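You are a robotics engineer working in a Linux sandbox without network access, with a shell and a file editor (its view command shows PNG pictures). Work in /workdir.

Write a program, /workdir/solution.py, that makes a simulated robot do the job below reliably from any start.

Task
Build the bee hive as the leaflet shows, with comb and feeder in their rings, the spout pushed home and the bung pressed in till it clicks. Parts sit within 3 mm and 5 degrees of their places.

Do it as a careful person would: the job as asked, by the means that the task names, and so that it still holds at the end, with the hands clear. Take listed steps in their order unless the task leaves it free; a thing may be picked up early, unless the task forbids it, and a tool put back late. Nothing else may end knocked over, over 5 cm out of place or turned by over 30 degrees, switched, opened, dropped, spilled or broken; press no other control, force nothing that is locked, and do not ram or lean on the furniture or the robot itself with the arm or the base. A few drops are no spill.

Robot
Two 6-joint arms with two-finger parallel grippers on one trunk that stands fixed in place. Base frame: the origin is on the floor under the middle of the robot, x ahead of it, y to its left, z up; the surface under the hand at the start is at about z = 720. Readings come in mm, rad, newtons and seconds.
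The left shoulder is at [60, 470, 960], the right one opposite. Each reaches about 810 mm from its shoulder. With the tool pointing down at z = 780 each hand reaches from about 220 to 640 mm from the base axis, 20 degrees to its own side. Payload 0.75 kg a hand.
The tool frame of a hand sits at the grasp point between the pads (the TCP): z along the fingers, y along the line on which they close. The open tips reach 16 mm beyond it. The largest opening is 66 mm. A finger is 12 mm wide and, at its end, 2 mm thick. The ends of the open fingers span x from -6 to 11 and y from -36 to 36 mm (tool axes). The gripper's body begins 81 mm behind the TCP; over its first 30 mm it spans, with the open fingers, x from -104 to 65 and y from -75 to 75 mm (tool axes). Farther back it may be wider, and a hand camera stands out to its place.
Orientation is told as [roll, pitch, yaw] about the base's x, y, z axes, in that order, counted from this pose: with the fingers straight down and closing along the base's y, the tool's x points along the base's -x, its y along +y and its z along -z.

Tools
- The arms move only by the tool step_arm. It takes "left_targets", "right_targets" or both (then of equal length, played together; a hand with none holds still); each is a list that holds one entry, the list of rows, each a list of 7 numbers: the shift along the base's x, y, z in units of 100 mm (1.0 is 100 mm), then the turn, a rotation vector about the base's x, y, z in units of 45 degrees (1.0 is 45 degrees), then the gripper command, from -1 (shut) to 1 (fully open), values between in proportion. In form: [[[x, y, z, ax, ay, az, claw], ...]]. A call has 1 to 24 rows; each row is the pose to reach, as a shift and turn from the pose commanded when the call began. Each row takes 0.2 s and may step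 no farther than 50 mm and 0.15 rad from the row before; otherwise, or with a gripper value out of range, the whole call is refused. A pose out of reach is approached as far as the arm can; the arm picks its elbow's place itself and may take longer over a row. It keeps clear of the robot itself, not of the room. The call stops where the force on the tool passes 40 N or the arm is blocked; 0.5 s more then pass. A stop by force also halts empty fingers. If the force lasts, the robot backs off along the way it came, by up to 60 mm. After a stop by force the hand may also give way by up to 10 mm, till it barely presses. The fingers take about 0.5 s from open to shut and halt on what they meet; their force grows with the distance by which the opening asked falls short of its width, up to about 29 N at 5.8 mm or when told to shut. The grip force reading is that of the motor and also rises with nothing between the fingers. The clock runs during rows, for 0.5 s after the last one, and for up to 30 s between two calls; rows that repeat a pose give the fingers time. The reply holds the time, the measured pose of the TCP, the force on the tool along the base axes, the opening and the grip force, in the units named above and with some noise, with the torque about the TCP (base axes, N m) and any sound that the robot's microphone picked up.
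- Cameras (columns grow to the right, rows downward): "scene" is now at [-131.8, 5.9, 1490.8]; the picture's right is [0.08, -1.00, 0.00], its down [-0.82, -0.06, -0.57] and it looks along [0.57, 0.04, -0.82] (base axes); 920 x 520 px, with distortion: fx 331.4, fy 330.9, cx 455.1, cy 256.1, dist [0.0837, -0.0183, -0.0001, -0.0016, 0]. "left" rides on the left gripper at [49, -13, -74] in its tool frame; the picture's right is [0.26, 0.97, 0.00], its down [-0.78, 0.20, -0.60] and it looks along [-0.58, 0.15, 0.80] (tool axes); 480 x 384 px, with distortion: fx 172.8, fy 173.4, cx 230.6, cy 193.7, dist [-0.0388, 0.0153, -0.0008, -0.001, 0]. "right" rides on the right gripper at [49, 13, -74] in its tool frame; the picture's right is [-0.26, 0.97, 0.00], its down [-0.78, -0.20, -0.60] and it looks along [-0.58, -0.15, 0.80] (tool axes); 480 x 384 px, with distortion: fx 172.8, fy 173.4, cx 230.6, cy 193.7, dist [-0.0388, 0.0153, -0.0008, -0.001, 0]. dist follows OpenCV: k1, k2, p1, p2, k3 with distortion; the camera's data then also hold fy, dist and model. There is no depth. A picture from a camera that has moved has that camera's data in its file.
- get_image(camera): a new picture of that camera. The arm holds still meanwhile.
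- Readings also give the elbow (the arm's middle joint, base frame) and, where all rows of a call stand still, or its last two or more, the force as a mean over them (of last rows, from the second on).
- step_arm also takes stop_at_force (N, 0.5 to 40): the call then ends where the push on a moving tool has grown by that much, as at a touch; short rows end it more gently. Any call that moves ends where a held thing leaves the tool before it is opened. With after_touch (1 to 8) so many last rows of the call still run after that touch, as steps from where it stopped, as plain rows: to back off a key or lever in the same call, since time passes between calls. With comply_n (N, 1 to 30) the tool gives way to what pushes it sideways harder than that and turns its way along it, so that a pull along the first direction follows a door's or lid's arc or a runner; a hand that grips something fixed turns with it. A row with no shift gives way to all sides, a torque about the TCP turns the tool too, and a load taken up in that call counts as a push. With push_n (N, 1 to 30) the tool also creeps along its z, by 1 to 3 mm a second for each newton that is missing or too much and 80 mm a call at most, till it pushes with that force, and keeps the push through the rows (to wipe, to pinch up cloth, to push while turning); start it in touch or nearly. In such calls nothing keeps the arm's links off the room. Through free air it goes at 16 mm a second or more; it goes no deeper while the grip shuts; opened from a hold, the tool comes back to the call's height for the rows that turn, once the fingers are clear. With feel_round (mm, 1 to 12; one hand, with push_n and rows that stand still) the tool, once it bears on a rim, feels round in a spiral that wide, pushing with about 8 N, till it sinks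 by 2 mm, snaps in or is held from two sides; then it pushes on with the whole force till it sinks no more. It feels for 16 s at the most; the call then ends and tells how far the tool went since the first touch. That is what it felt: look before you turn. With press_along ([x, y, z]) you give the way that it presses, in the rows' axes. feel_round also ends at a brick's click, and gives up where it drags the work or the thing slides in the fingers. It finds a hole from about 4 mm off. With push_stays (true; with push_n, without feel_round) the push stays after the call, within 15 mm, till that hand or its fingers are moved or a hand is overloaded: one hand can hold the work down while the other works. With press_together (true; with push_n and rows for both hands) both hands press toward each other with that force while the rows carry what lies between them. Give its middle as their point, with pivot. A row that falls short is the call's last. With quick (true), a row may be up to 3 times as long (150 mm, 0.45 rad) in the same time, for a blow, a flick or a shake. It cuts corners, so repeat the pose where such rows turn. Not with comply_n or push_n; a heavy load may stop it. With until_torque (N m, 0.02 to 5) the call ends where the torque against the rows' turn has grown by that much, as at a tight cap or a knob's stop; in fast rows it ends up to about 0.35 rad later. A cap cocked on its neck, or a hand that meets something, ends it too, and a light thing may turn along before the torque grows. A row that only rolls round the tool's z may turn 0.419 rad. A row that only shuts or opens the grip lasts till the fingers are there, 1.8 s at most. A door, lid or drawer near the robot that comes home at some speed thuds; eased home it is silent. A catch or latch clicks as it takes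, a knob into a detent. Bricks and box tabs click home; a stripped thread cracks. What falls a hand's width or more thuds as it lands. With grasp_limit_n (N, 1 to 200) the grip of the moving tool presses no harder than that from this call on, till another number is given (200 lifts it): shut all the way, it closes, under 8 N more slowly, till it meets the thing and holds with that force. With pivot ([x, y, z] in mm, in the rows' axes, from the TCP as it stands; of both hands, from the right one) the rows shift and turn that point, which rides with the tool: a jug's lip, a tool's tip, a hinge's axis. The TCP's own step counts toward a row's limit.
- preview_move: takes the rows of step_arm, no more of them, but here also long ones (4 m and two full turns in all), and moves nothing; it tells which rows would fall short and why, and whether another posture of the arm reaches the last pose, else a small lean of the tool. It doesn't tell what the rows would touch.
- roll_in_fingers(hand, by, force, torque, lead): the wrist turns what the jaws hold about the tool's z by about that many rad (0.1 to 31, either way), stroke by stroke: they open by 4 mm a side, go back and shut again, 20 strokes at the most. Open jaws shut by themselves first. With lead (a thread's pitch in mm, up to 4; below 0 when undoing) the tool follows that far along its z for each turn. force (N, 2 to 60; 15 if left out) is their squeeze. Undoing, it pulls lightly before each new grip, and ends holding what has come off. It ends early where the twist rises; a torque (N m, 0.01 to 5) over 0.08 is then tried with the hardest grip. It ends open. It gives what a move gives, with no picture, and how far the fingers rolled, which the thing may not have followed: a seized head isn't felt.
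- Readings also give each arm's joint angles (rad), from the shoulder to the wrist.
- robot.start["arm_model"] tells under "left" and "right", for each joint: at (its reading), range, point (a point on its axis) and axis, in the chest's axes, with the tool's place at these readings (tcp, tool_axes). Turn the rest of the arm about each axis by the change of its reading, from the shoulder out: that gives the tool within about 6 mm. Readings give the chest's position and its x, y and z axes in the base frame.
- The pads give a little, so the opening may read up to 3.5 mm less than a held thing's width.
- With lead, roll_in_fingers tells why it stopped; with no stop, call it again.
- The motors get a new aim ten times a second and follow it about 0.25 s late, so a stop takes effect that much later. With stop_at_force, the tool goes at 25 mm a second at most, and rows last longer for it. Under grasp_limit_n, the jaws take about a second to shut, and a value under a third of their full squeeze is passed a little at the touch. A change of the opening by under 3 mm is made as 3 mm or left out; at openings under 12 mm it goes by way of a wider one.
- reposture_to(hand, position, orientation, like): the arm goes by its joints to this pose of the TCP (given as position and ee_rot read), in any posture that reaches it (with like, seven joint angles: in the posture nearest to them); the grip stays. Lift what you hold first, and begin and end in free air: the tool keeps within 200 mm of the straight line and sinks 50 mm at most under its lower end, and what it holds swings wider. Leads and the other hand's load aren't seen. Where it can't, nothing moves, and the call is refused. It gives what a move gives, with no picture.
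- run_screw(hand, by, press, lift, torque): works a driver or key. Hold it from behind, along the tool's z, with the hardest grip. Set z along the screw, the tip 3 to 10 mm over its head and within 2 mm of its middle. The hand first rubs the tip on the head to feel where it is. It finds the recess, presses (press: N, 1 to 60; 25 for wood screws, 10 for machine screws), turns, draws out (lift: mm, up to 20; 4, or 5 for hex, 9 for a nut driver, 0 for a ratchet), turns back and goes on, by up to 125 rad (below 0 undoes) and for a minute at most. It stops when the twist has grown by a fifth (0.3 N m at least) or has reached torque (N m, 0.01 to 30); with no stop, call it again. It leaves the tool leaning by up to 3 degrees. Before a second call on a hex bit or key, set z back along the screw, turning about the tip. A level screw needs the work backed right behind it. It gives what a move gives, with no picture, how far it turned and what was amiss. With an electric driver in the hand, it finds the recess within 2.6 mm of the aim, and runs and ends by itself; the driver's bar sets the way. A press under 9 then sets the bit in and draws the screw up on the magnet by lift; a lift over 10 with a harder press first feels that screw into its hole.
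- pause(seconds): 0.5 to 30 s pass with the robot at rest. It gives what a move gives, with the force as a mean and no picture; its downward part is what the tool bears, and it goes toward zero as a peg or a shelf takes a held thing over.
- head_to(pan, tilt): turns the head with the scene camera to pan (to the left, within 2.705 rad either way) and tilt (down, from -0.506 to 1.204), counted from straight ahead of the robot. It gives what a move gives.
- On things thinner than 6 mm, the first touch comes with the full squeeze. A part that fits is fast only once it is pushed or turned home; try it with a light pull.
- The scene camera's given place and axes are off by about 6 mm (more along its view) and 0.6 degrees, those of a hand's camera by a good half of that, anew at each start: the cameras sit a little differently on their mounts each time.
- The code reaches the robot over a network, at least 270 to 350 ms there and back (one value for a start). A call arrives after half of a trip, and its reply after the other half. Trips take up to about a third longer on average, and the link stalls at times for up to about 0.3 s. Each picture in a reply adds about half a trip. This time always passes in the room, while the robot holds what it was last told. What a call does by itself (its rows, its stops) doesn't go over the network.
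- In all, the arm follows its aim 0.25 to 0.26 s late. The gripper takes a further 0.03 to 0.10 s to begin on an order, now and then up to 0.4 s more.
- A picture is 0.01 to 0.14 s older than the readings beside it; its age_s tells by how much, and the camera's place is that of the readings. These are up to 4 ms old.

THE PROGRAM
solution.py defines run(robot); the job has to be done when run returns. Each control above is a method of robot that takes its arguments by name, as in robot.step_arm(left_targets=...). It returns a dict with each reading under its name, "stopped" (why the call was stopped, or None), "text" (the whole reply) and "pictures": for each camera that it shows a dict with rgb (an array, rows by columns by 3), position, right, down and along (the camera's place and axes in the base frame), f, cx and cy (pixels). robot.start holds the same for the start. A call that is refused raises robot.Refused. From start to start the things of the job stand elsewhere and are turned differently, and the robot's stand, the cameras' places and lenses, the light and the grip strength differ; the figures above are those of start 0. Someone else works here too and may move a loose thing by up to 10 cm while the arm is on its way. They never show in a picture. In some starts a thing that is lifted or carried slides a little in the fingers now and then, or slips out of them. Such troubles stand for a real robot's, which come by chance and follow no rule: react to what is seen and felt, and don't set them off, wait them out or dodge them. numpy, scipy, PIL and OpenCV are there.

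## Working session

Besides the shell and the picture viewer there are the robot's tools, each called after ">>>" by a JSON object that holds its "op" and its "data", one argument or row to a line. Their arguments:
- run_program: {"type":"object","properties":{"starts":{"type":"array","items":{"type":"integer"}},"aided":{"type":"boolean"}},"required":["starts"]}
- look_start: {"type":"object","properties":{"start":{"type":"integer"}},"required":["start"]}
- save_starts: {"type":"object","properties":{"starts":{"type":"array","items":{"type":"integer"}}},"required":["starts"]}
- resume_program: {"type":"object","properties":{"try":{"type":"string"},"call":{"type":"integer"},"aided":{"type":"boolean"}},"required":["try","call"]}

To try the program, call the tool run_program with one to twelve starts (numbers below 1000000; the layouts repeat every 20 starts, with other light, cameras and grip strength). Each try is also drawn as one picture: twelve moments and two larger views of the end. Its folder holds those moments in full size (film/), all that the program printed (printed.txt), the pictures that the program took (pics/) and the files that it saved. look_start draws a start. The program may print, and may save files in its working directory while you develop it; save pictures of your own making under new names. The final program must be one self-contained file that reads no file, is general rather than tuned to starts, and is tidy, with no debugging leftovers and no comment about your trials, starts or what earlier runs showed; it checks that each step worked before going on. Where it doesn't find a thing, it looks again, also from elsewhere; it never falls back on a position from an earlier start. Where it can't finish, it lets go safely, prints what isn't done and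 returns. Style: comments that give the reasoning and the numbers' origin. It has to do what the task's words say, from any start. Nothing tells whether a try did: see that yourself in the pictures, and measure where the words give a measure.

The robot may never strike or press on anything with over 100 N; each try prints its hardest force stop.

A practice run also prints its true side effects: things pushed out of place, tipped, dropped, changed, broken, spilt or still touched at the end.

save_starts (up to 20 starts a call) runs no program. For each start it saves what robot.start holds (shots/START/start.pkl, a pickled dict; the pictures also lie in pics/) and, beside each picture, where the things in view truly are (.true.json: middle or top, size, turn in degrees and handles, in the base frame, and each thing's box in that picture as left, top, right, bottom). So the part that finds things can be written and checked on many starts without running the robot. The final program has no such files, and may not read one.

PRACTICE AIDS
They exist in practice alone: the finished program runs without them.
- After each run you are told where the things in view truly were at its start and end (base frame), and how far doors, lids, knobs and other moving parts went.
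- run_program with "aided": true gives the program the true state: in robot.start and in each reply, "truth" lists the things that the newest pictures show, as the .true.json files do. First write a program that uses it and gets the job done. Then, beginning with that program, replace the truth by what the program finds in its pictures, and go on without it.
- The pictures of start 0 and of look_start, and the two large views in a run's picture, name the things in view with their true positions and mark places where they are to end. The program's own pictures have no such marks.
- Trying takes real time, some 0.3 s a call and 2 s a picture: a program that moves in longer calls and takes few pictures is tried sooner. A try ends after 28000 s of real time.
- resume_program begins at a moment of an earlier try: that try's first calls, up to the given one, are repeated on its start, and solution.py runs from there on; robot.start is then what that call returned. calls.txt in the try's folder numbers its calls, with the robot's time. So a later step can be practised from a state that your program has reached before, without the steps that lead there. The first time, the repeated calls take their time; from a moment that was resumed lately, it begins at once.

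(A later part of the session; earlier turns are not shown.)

```bash
cd /workdir/dev; cat > k48.py <<'EOF'
"""high carries: what bars the lower ways"""
from lib import *
LIM={'comb':140,'blue frame':170,'green frame':200,'first yellow frame':240,'second yellow frame':300,'feeder':300,'lid':300,'bung':300,'spout':100}
class J(Job):
    def __init__(s): pass
    def drive(s,side,path,*a,**k): s.top=max(forward(side,q)[2,3] for q in path)-720; s.n=len(path)
for pat in sys.argv[1:]:
  for d in sorted(glob.glob(f'/workdir/runs/{pat}*')):
    if not os.path.exists(d+'/log.pkl'): continue
    last=None; qs={}
    for e in pickle.load(open(d+'/log.pkl','rb')):
        if e['kind']=='track': last=e
        if e['kind']=='drive' and e['held'] and e['held']!='floor':
            side=e['side']; P=np.array([forward(side,q)[:3,3] for q in [e['q0'],*e['path']]])
            if norm(P[-1,:2]-P[0,:2])>70 and P[:,2].max()-720>LIM[e['held']] and last['n']>=e['n']-1:
                j=J(); w=j.world=World(); w.__dict__=pickle.loads(last['world']); j.asked={side:0}
                goal=e['path'][-1]+w.error(side); res=[]
                for k in range(2):
                    try: j.travel(side,goal); res.append(round(j.top))
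                    except NoWay: res.append(None)
                    o=other_side(side); w.q[o]=inverse(o,PARK[o])
                print(d[-12:],e['held'],side,'top',round(P[:,2].max()-720),'again / watcher parked',res,'dq',(e['path'][-1]-e['q0']).round(1),flush=True)
EOF
python3 k48.py 037 036 028
```

```text
037_start208 green frame left top 224 again / watcher parked [223, 223] dq [ 0.8  0.  -0.4 -1.  -0.5  2.3]
037_start208 bung right top 341 again / watcher parked [345, 345] dq [ 0.1  0.1 -1.1 -0.3  1.1 -0. ]
037_start266 bung right top 350 again / watcher parked [350, 350] dq [ 0.2  0.1 -1.   0.1  0.9 -0.6]
037_start274 comb left top 337 again / watcher parked [338, 118] dq [ 0.7  0.1 -0.3 -0.   0.2  0. ]
037_start274 lid right top 358 again / watcher parked [360, 360] dq [ 0.9 -0.1 -0.6 -3.3  0.3 -2.8]
037_start274 bung right top 341 again / watcher parked [343, 343] dq [ 0.2 -0.4 -0.1  0.9  0.2 -1.5]
037_start300 blue frame left top 360 again / watcher parked [361, 137] dq [-0.2  0.2 -0.5  0.1  0.6  2.9]
037_start300 lid right top 351 again / watcher parked [279, 279] dq [ 0.5 -0.2 -0.3  0.3 -0.4 -2.2]
037_start300 bung right top 342 again / watcher parked [341, 341] dq [ 0.4  0.1 -0.9 -0.6  0.1  2.2]
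037_start301 bung right top 347 again / watcher parked [346, 346] dq [ 0.6 -0.  -0.7  0.   0.7 -0.1]
037_start302 blue frame left top 241 again / watcher parked [242, 149] dq [ 0.5  0.4 -0.8  0.   0.5 -2.8]
037_start302 first yellow frame right top 358 again / watcher parked [360, 220] dq [ 0.3 -0.3  0.1  0.3  0.3 -2. ]
037_start302 bung right top 338 again / watcher parked [345, 345] dq [ 0.4  0.  -0.9 -0.5  0.5  1.5]
037_start303 bung right top 343 again / watcher parked [346, 346] dq [ 0.   0.  -0.9  0.6  0.5 -1.8]
037_start304 bung right top 347 again / watcher parked [347, 347] dq [ 0.3  0.1 -0.9  0.   0.8 -0. ]
037_start305 comb left top 361 again / watcher parked [360, 118] dq [ 0.8 -0.  -0.   0.1  0.1 -0.3]
037_start305 feeder right top 338 again / watcher parked [335, 335] dq [ 0.4 -0.1 -0.5 -1.   0.1 -3.4]
037_start305 lid right top 352 again / watcher parked [350, 350] dq [ 0.9 -0.3 -0.2 -0.9  0.1  2.1]
037_start305 bung right top 342 again / watcher parked [343, 343] dq [ 0.4 -0.  -0.8 -0.6  0.   2.2]
037_start307 bung right top 339 again / watcher parked [339, 339] dq [ 0.7  0.2 -1.2 -0.3  0.5 -2.1]
037_start309 bung right top 343 again / watcher parked [339, 339] dq [ 0.3 -0.1 -0.6 -0.4  0.7  0.9]
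036_start126 bung right top 349 again / watcher parked [350, 350] dq [ 0.1  0.1 -1.   0.3  0.8 -1.5]
036_start200 comb left top 213 again / watcher parked [213, 213] dq [ 0.7 -0.  -0.   0.   0.   0.7]
036_start200 first yellow frame right top 361 again / watcher parked [361, 215] dq [ 0.2  0.2 -0.9  0.3  0.1 -2.4]
036_start200 lid right top 351 again / watcher parked [349, 349] dq [ 0.5 -0.3 -0.2  0.3 -0.4 -2.3]
036_start200 bung right top 345 again / watcher parked [343, 343] dq [ 0.4  0.  -0.9 -0.5  0.   2.2]
036_start208 comb left top 159 again / watcher parked [159, 159] dq [ 0.8  0.1 -0.3 -0.4 -0.7  2.3]
036_start233 comb left top 166 again / watcher parked [160, 160] dq [ 1.   0.2 -0.5 -1.  -0.6  2.2]
036_start233 bung right top 345 again / watcher parked [346, 346] dq [ 0.4 -0.1 -0.7 -0.   0.8  0. ]
036_start234 comb left top 272 again / watcher parked [272, 122] dq [ 0.7  0.1 -0.2  0.   0.1  0. ]
036_start234 second yellow frame right top 360 again / watcher parked [361, 275] dq [ 0.2  0.1 -0.8  0.6  0.2 -1.6]
036_start234 lid right top 358 again / watcher parked [360, 360] dq [ 1.  -0.1 -0.7 -3.3  0.3 -2.8]
036_start234 bung right top 339 again / watcher parked [342, 342] dq [ 0.2 -0.4  0.   0.9  0.2 -1.4]
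036_start250 comb left top 274 again / watcher parked [272, 122] dq [ 0.7  0.2 -0.5 -0.   0.3 -0. ]
036_start250 bung right top 341 again / watcher parked [345, 345] dq [ 0.3 -0.  -0.8 -0.5  0.5  1.4]
036_start271 bung right top 335 again / watcher parked [337, 337] dq [ 0.3 -0.7  0.5 -0.   0.2  0. ]
036_start275 bung right top 349 again / watcher parked [347, 347] dq [ 0.4  0.1 -0.9  0.2  0.8 -0.8]
036_start280 comb left top 213 again / watcher parked [214, 214] dq [ 0.7 -0.  -0.   0.   0.   0. ]
036_start280 blue frame left top 359 again / watcher parked [360, 142] dq [ 0.9  0.1 -0.2  0.3  0.1  2.7]
036_start280 lid right top 350 again / watcher parked [349, 349] dq [ 0.5 -0.3 -0.3  0.3 -0.4 -2.2]
036_start280 bung right top 342 again / watcher parked [341, 341] dq [ 0.4  0.  -0.9 -0.6  0.1  2.2]
/028_start54 blue frame left top 359 again / watcher parked [360, 143] dq [ 0.9  0.1 -0.3 -0.4  0.2 -2.8]
/028_start54 lid right top 358 again / watcher parked [360, 360] dq [ 0.9 -0.1 -0.7 -3.3  0.3 -2.8]
/028_start55 bung right top 349 again / watcher parked [347, 347] dq [ 0.3  0.1 -0.9 -0.1  0.8  0.3]
/028_start58 comb left top 160 again / watcher parked [158, 158] dq [ 0.5  0.1 -0.2  0.5 -0.8 -1.8]
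/028_start58 blue frame left top 233 again / watcher parked [231, 231] dq [ 0.4  0.1 -0.3  0.1 -1.2  2.9]
/028_start58 bung right top 344 again / watcher parked [346, 346] dq [ 0.4 -0.8  0.5  0.   0.3 -0. ]
/028_start59 bung right top 352 again / watcher parked [352, 352] dq [ 0.3  0.2 -1.2  0.3  0.8 -2. ]
/028_start60 second yellow frame right top 347 again / watcher parked [345, 275] dq [ 0.1 -0.2 -0.2  1.   0.7 -2.5]
/028_start60 lid right top 363 again / watcher parked [364, 349] dq [ 0.5 -0.3 -0.2  0.2 -0.4 -2. ]
/028_start60 bung right top 343 again / watcher parked [342, 342] dq [ 0.4  0.  -0.9 -0.6  0.1  2.2]
/028_start61 comb left top 343 again / watcher parked [338, 118] dq [ 0.6  0.2 -0.4  0.4  0.1 -1.1]
/028_start61 bung right top 351 again / watcher parked [350, 350] dq [ 0.1  0.1 -1.1  0.2  0.9 -0.7]
/028_start62 bung right top 339 again / watcher parked [346, 346] dq [ 0.4  0.  -0.9 -0.5  0.5  1.5]
/028_start65 feeder right top 340 again / watcher parked [339, 339] dq [ 0.3 -0.1 -0.6 -0.9  0.2  2.2]
/028_start65 lid right top 348 again / watcher parked [347, 347] dq [ 0.9 -0.3 -0.2 -0.8  0.1  2. ]
/028_start65 bung right top 342 again / watcher parked [343, 343] dq [ 0.4 -0.  -0.8 -0.5  0.   2.2]
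/028_start66 bung right top 350 again / watcher parked [351, 351] dq [ 0.2  0.1 -1.   0.2  0.9 -0.6]
/028_start66 bung right top 335 again / watcher parked [332, 332] dq [ 0.7 -0.8  0.8 -1.7 -1.1  1. ]
/028_start69 bung right top 346 again / watcher parked [343, 343] dq [ 0.3 -0.1 -0.6 -0.3  0.2  1.9]
/028_start73 comb left top 163 again / watcher parked [157, 157] dq [ 1.   0.2 -0.4 -1.  -0.6  2.2]
/028_start73 bung right top 345 again / watcher parked [345, 345] dq [ 0.3 -0.1 -0.7  0.   0.8 -0.7]
```

```bash
cd /workdir/dev; cat > t.py <<'EOF'
from ed import *
sub('f_rig.py','''    def travel(self, side, goal, opening=None):
        """Goes to a posture by the lowest way that keeps clear: up, across and down."""
        if goal is None:
            raise NoWay(f'the {side} arm does not reach so far')
        if opening is not None:
            self.asked[side] = opening
        start, load, obstacles = self.world.joints(side), self.load(side), self.obstacles(side)
''','''    def route(self, side, goal, ignore=()):
        """The lowest way to a posture that keeps clear: up, across and down."""
        if goal is None:
            raise NoWay(f'the {side} arm does not reach so far')
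        start, load, obstacles = self.world.joints(side), self.load(side), self.obstacles(side, ignore)
''')
sub('f_rig.py',"(0, 30, 60, 100, 150, 210, 280)):","range(0, 301, 30)):")
sub('f_rig.py','''                return self.drive(side, up[1:] + across + down[1:], hold=1)
        raise NoWay(f'no clear way for the {side} arm')
''','''                return up[1:] + across + down[1:]
        raise NoWay(f'no clear way for the {side} arm')

    def travel(self, side, goal, opening=None):
        if opening is not None:
            self.asked[side] = opening
        self.drive(side, self.route(side, goal), hold=1)
''')
sub('g_job.py','''        def carry():
            self.travel(side, inverse(side, world.pose(base) @ seat @ shift(0, 0, before) @ G))

        try:    # the hive is best seen before the part hides it
            self.watch(watcher, name, goal, tools)
            carry()
        except NoWay:
            self.park(watcher)
            carry()
            self.watch(watcher, name, goal, tools)
''','''        def way(*ignore):
            return self.route(side, inverse(side, world.pose(base) @ seat @ shift(0, 0, before) @ G), ignore)

        try:    # the hive is best seen before the part hides it
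            self.watch(watcher, name, goal, tools)
            if len(way()) > len(way(watcher)) + 2:
                raise NoWay(f'the {name} would have to go high over the other hand')
            self.drive(side, way(), hold=1)
        except NoWay:
            self.park(watcher)
            self.drive(side, way(), hold=1)
            self.watch(watcher, name, goal, tools)
''')
EOF
python3 t.py; cat ../src/[a-z]_*.py > all.py; python3 -m pyflakes all.py 2>&1 | head; awk 'length>120{print FILENAME": "FNR": "length}' ../src/*.py
python3 - <<'EOF'
import re,ast
s=open('/workdir/dev/all.py').read(); t=ast.parse(s)
names=set()
for n in ast.walk(t):
    if isinstance(n,(ast.FunctionDef,ast.ClassDef)): names.add(n.name)
    if isinstance(n,ast.Name) and isinstance(n.ctx,ast.Store): names.add(n.id)
    if isinstance(n,ast.Attribute) and isinstance(n.ctx,ast.Store): names.add(n.attr)
    if isinstance(n,ast.arg): names.add(n.arg)
print([n for n in sorted(names) if len(re.findall(r'\b'+n+r'\b',s))<2])
# unused locals/args per function
for f in ast.walk(t):
    if isinstance(f,ast.FunctionDef):
        st={n.id for n in ast.walk(f) if isinstance(n,ast.Name) and isinstance(n.ctx,ast.Store)}|{a.arg for a in f.args.args}
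        ld={n.id for n in ast.walk(f) if isinstance(n,ast.Name) and isinstance(n.ctx,ast.Load)}
        u=st-ld-{'_','self'}
        if u: print(f.name,u)
EOF
```

```text
python3.13: No module named pyflakes
../src/f_rig.py: 265: 121
['run']
```

```bash
cd /workdir/dev; ./n.sh 037_start300 100 135 all | head -70; ./n.sh 037_start306 48 58 all
```

```text
[101]   track left blue frame ok met 0.65 sc 0.58 sh 0.69 chi 13 r [ 1.4 -2.3  2.2] [-1.  -1.   0.1]
[102]   settle left True [ 1.1 -0.1 -0.1]
[103]   settle left True [ 0.9 -0.6 -0. ]
[104] grip left (0, 200) 17.40 33.10
[107]   track right floor ok met 0.60 sc 0.75 sh 0.87 chi 1 r [-0.7  0.1  0.5] [ 0.  0. -0.]
[110]   track left floor ok met 0.51 sc 0.21 sh 0.40 chi 1 r [ 0.5 -0.  -0.3] [ 0.2  0.2 -0.3]
[110]   track left blue frame ok met 0.50 sc 0.20 sh 0.38 chi 0 r [ 0.  -0.7  0.6] [-0.3 -0.1 -0.3]
[111]   track right floor ok met 0.58 sc 0.42 sh 0.61 chi 1 r [ 0.1  0.2 -0.1] [0.2 0.2 0. ]
[111]   track right blue frame ok met 0.51 sc 0.65 sh 0.89 chi 1 r [-0.7 -0.  -0.7] [-0.2  0.3 -0.1]
[113]   track right floor ok met 0.64 sc 0.18 sh 0.48 chi 1 r [-0.2  0.  -0.2] [-0.2  0.3  0.2]
[113]   track right blue frame ok met 0.52 sc 0.59 sh 0.88 chi 2 r [-1.2 -0.1 -0.5] [-0.2  0.2  0. ]
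[114]   to_go blue frame [-0.8  1.2 10.4]
[115]   to_go blue frame [ 1.2 -3.6  3.4]
[116]   to_go blue frame [ 1.3 -2.6  0.8]
[117]   track right floor ok met 0.67 sc 0.13 sh 0.35 chi 3 r [ 0.5 -2.8 -1. ] [ 0.2  0.3 -0.6]
[117]   track right blue frame ok met 0.52 sc 0.61 sh 0.88 chi 1 r [-0.7  0.3  0. ] [-0.1  0.2 -0.3]
[117]   miss blue frame [-0.4  0.1  1.2] 0.62
[118] grip left (30.9,) 30.30 0.10
[120]   track left floor ok met 0.55 sc 0.09 sh 0.22 chi 0 r [-0.2  0.1 -0.2] [ 0.2 -0.2 -0.2]
[120]   track left blue frame ok met 0.68 sc 0.57 sh 0.71 chi 1 r [ 0.4  1.  -0.9] [ 0.9 -0.5 -0. ]
[121]   track right floor ok met 0.70 sc 0.12 sh 0.35 chi 2 r [-0.8  0.1 -0.9] [ 0.3  0.5 -0.1]
[121]   track right blue frame ok met 0.54 sc 0.63 sh 1.00 chi 1 r [-0.6  0.2 -0.2] [-0.   0.5 -0.1]
[124]   track left floor ok met 0.51 sc 0.19 sh 0.37 chi 14 r [-1.   1.1  0.1] [ 1.5 -2.1  0.3]
[124]   track left blue frame ok met 0.63 sc 0.67 sh 0.94 chi 4 r [-1.  -0.9 -0.2] [-0.1 -0.3 -0.2]
[124]   miss blue frame [0.3 0.5 0.6] 179.86
[124] SETBACK the blue frame is not seated
[126] === step 4 ('blue frame',) t=305 cpu=32
[128]   track left floor ok met 0.56 sc 0.06 sh 0.20 chi 2 r [-0.1 -0.3  0.5] [-0.4  2.1  0.3]
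[128]   track left blue frame ok met 0.66 sc 0.37 sh 0.96 chi 0 r [-0.3 -0.1 -0.1] [ 0.  -0.1  0.2]
[128]   miss blue frame [0.4 0.5 0.5] 179.98
[128] plan blue frame left 0.00 G [54. -3. 50.] z [-0. -0. -1.] goal [405.  56. 746.]
[128] plan blue frame left 1.09 G [-54.   4.  49.] z [-0.   -0.17 -0.98] goal [405.  57. 746.]
[130]   track left floor ok met 0.45 sc 0.08 sh 0.21 chi 0 r [ 0.2  0.5 -0.2] [-0.3  0.1 -2.3]
[130]   track left blue frame ok met 0.66 sc 0.65 sh 0.71 chi 0 r [-0.3 -0.5  0.1] [-0.2 -0.2 -0. ]
[133]   settle left True [ 1.  -0.3 -0.3]
[134]   settle left True [-0.  -0.2  0.4]
[135] grip left (0, 200) 17.40 32.90
[48] === step 2 lay_floor t=125 cpu=21
[48]   miss floor [-106.4   94.6   -0. ] 68.55
[48] drag right z [-0.17  0.3  -0.94] to [410. -43. 720.] -77.19 -145.73
[50]   track right floor ok met 0.52 sc 0.34 sh 0.86 chi 0 r [ 0.2  0.1 -0.3] [ 0.   0.1 -0.1]
[54]   settle right False [ 1.2 -2.5 -0.1]
[56] grip right (0, 200) 0.00 26.30
[56] SETBACK the fingers missed the floor
[58] grip right (14.0,) 13.90 0.10
```

```bash
cd /workdir/dev; cat > t.py <<'EOF'
from ed import *
sub('f_rig.py','''        path = (inverse(side, shift(0, 0, -depth) @ T) for depth in range(0, 500, 4))
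        path = itertools.takewhile(lambda q: q is not None and self.clearance(side, [q], obstacles, load=load) > 0, path)
        self.drive(side, [self.world.joints(side), *path], free=False, hold=1)
''','''        path = [self.world.joints(side)]
        for depth in range(0, 500, 4):
            q = inverse(side, shift(0, 0, -depth) @ T)
            if q is None or self.clearance(side, [q], obstacles, load=load) <= 0:
                break
            path.append(q)
        self.drive(side, path, free=False, hold=1)
''')
EOF
python3 t.py; grep -n "blue frame" ../runs/037_start300/notes.txt | head -12 | cut -c1-160; time bash mock.sh | cut -c1-220
```

```text
4:[6]   search scene blue frame [(0.66, [443.0, 522.0, 724.0], 1), (0.6, [448.0, 524.0, 724.0], 1)]
17:[6]   track scene blue frame ok met 0.67 sc 0.69 sh 1.00 chi 6 r [-10.   21.1  22.3] [ 0.4  4.6 -0.3]
26:[8]   track left blue frame ok met 0.46 sc 0.74 sh 0.84 chi 15 r [-20.3 -37.6   3.2] [-1.7  3.3 -2.3]
92:[99] === step 4 ('blue frame',) t=243 cpu=29
93:[99]   miss blue frame [-351.7 -291.7  -20.4] 69.61
94:[99] plan blue frame left 0.00 G [-54.   3.  50.] z [ 0.  0. -1.] goal [436. 512. 725.]
95:[99] plan blue frame left 0.00 G [-54.   3.  50.] z [ 0.  0. -1.] goal [407.  56. 746.]
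96:[101]   track left blue frame ok met 0.65 sc 0.58 sh 0.69 chi 13 r [ 1.4 -2.3  2.2] [-1.  -1.   0.1]
102:[110]   track left blue frame ok met 0.50 sc 0.20 sh 0.38 chi 0 r [ 0.  -0.7  0.6] [-0.3 -0.1 -0.3]
104:[111]   track right blue frame ok met 0.51 sc 0.65 sh 0.89 chi 1 r [-0.7 -0.  -0.7] [-0.2  0.3 -0.1]
106:[113]   track right blue frame ok met 0.52 sc 0.59 sh 0.88 chi 2 r [-1.2 -0.1 -0.5] [-0.2  0.2  0. ]
107:[114]   to_go blue frame [-0.8  1.2 10.4]
0 cpu 23 sim 546 calls 197 pics 102 fee:l0 flo:l10 com:l0 blu:l10 spo:l10 spo:l10 back 0.92 blu:l10 gre:l0 yel:r30 yel:r30 fee:l10 lid:r30 bun:r30 lid:l20
1 cpu 26 sim 538 calls 203 pics 105 bun:r0 flo:r20 com:l20 blu:l0 spo:l10 spo:l10 back 0.92 blu:r10 gre:l20 yel:r10 yel:r0 fee:r40 fee:r20 lid:r10 bun:r10 lid:r20
2 cpu 21 sim 496 calls 183 pics 99 flo:r10 com:l20 blu:l0 spo:l10 spo:l10 back 0.98 blu:r10 gre:l20 yel:r10 yel:r10 fee:r30 lid:r10 bun:r20 lid:r20
3 cpu 21 sim 526 calls 195 pics 102 bun:r0 flo:r20 com:l10 blu:l10 spo:l10 spo:l10 back 0.98 blu:r10 gre:l20 yel:r10 yel:r0 fee:r10 lid:r20 bun:r20 lid:r20
4 cpu 26 sim 540 calls 204 pics 105 fee:r0 bun:r0 flo:r0 com:l20 blu:l0 spo:l10 spo:l10 back 0.83 blu:r0 gre:l20 yel:r0 yel:r10 fee:r0 lid:r0 bun:r0 lid:r10
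5 cpu 21 sim 520 calls 185 pics 100 flo:l10 com:l10 blu:l0 spo:l10 spo:l10 back 0.93 blu:l10 gre:l0 yel:r20 yel:r20 fee:r30 lid:r30 bun:r30 lid:l20
6 cpu 21 sim 530 calls 196 pics 102 bun:r0 flo:r20 com:l20 blu:l0 spo:l10 spo:l10 back 0.96 blu:r10 gre:l20 yel:r10 yel:r0 fee:r10 lid:r10 bun:r10 lid:r20
7 cpu 22 sim 518 calls 189 pics 101 flo:r20 flo:r10 com:l20 blu:l20 spo:l10 spo:l10 back 0.98 blu:r10 gre:l20 yel:r10 yel:r0 fee:r10 lid:r10 bun:r20 lid:r20
8 cpu 30 sim 582 calls 212 pics 105 bun:r0 flo:r10 com:l30 blu:l30 spo:l10 spo:l10 back 0.88 blu:r0 gre:l30 yel:r0 yel:r0 fee:r40 fee:r20 lid:r10 bun:r10 lid:r10
9 cpu 24 sim 551 calls 202 pics 104 fee:r0 flo:l40 flo:r10 com:l20 blu:l0 spo:l10 spo:l10 back 0.98 blu:l10 gre:l20 yel:r0 yel:r0 fee:r20 lid:r20 bun:r20 lid:r20
10 cpu 25 sim 551 calls 204 pics 104 fee:r0 flo:r20 flo:r10 com:l20 blu:l0 spo:l10 spo:l10 back 0.98 blu:r10 gre:l0 yel:r10 yel:r10 fee:r10 lid:r10 bun:r20 lid:r20
11 cpu 20 sim 526 calls 194 pics 102 fee:r0 flo:r30 com:l20 blu:l20 spo:l10 spo:l10 back 0.98 blu:r10 gre:l20 yel:r10 yel:r0 fee:r10 lid:r20 bun:r40 lid:r20
12 cpu 20 sim 535 calls 197 pics 102 fee:r0 flo:r30 com:l40 blu:l30 spo:l10 spo:l10 back 0.89 blu:r0 gre:l30 yel:r0 yel:r0 fee:r0 lid:r0 bun:r10 lid:r10
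13 cpu 22 sim 529 calls 194 pics 102 bun:r0 flo:r0 com:l40 blu:l40 spo:l10 spo:l15 back 0.81 blu:r0 gre:l40 yel:r0 yel:r0 fee:r0 lid:r0 bun:r0 lid:r0
14 cpu 22 sim 592 calls 215 pics 108 fee:l0 bun:r30 flo:l30 com:l10 blu:l0 spo:l10 spo:l10 back 1.12 blu:l10 gre:l20 yel:r30 yel:r30 fee:l20 lid:r0 lid:r40 bun:r40 lid:l30
15 cpu 23 sim 518 calls 192 pics 102 bun:r0 flo:r10 com:l20 blu:l0 spo:l10 spo:l10 back 0.98 blu:r10 gre:l20 yel:r10 yel:r10 fee:r10 lid:r10 bun:r10 lid:r20
16 cpu 18 sim 436 calls 156 pics 84 flo:l20 com:l0 blu:l0 spo:l10 spo:l10 back 1.12 blu:l10 gre:l0 yel:r30 yel:r30 fee:r30 lid:r50 FAIL 10 no clear way for the right arm
17 cpu 23 sim 525 calls 194 pics 102 bun:r0 flo:r10 com:l30 blu:l30 spo:l10 spo:l10 back 0.90 blu:r0 gre:l30 yel:r0 yel:r10 fee:r30 lid:r0 bun:r0 lid:r10
18 cpu 20 sim 527 calls 192 pics 99 flo:r0 com:l40 blu:l40 spo:l10 spo:l15 back 0.81 blu:r0 gre:r20 yel:r0 yel:r10 fee:r10 lid:r0 bun:r20 lid:r0
19 cpu 26 sim 582 calls 216 pics 107 fee:r0 bun:r30 flo:r30 flo:r10 com:l20 blu:l0 spo:l10 spo:l10 back 0.98 blu:r10 gre:l20 yel:r10 yel:r10 fee:r10 lid:r10 bun:r20 lid:r20
real	3m57.927s
user	7m32.923s
sys	0m0.097s
```

```bash
cd /workdir/dev; cat > k49.py <<'EOF'
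from mock import *
_r=Rig.route
def route(self,side,goal,ignore=()):
    try: return _r(self,side,goal,ignore)
    except NoWay:
        if self.held(side)=='lid':
            start, load, obstacles = self.world.joints(side), self.load(side), self.obstacles(side, ignore)
            span=self.world.opening[side]; A,B=forward(side,start),forward(side,goal); step=30
            print('start',start,'goal',goal,A[:3,3],B[:3,3],[self.clearance(side,[q],obstacles,span,load) for q in (start,goal)])
            park = inverse(side, PARK[side])
            for vias, level in itertools.product(([], [park]), (180,210,240,270,280,300,330)):
                rises = [max(0, min(A[2, 3], B[2, 3]) + level - T[2, 3]) for T in (A, B)]
                up, down = (straight(side, T, raised(side, T, rise), step) if rise else [] for T, rise in zip((A, B), rises))
                if up is None or down is None: print(len(vias),level,'none',up is None); continue
                up, down = [start] + up, down[::-1] + [goal]
                stops = [up[-1], *vias, down[0]]
                across = [q for a, b in zip(stops, stops[1:]) for q in sweep(side, a, b, step)]
                print(len(vias),level,[round(np.abs(np.diff(leg, axis=0)).max(initial=0),2) for leg in (up, down)],[round(self.clearance(side,l,obstacles,span,load)) for l in (up,across,down)])
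        raise
Rig.route=route
go(16)
EOF
python3 k49.py 2>&1 | head -40
```

```text
16 cpu 21 sim 436 calls 156 pics 84 flo:l20 com:l0 blu:l0 spo:l10 spo:l10 back 1.12 blu:l10 gre:l0 yel:r30 yel:r30 fee:r30 lid:r50 FAIL 10 no clear way for the right arm
```

```bash
cd /workdir/dev; sed -i "s/if self.held(side)=='lid':/if 'feeder' in self.built and goal is not None:/; s/span=self.world.opening\[side\];/span=self.asked[side];/; s/step=30/step=42/" k49.py; python3 k49.py 2>&1 | head -40
```

```text
start [ 0.   -0.46  1.95  0.    1.65  0.  ] goal [ 0.38  0.54  2.12 -2.81  0.41 -0.2 ] [ 280.   -470.   1079.99] [ 529.66 -310.21  790.7 ] [np.float64(42.00017367625878), np.float64(23.771841131520603)]
0 180 [np.float64(0.0), np.float64(0.84)] [42, 39, 24]
0 210 [np.float64(0.0), np.float64(0.8)] [42, 41, 24]
0 240 [np.float64(0.0), np.float64(0.89)] [42, 41, 24]
0 270 [np.float64(0.0), np.float64(0.89)] [42, 41, 24]
0 280 [np.float64(0.0), np.float64(0.89)] [42, 42, 24]
0 300 [np.float64(0.04), np.float64(0.87)] [42, 42, 24]
0 330 [np.float64(0.15), np.float64(0.87)] [42, 42, 24]
1 180 [np.float64(0.0), np.float64(0.84)] [42, 39, 24]
1 210 [np.float64(0.0), np.float64(0.8)] [42, 41, 24]
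1 240 [np.float64(0.0), np.float64(0.89)] [42, 41, 24]
1 270 [np.float64(0.0), np.float64(0.89)] [42, 41, 24]
1 280 [np.float64(0.0), np.float64(0.89)] [42, 42, 24]
1 300 [np.float64(0.04), np.float64(0.87)] [42, 42, 24]
1 330 [np.float64(0.15), np.float64(0.87)] [42, 42, 24]
16 cpu 22 sim 436 calls 156 pics 84 flo:l20 com:l0 blu:l0 spo:l10 spo:l10 back 1.12 blu:l10 gre:l0 yel:r30 yel:r30 fee:r30 lid:r50 FAIL 10 no clear way for the right arm
```

```bash
cd /workdir/dev; cat > t.py <<'EOF'
from ed import *
sub('f_rig.py',"range(0, 301, 30)):","(0, 30, 60, 80, 100, 125, 150, 180, 210, 245, 280)):")
EOF
python3 t.py; python3 mock.py 16 & sleep 1; python3 mock.py 14; wait; cp -r ../src ../src_033; python3 mk.py
```

```text
16 cpu 27 sim 545 calls 194 pics 102 flo:l20 com:l0 blu:l0 spo:l10 spo:l10 back 1.12 blu:l10 gre:l0 yel:r30 yel:r30 fee:r30 lid:r50 bun:l30 lid:l10
14 cpu 29 sim 591 calls 215 pics 108 fee:l0 bun:r30 flo:l30 com:l10 blu:l0 spo:l10 spo:l10 back 1.12 blu:l10 gre:l20 yel:r30 yel:r30 fee:l20 lid:r0 lid:r40 bun:r40 lid:l30
```

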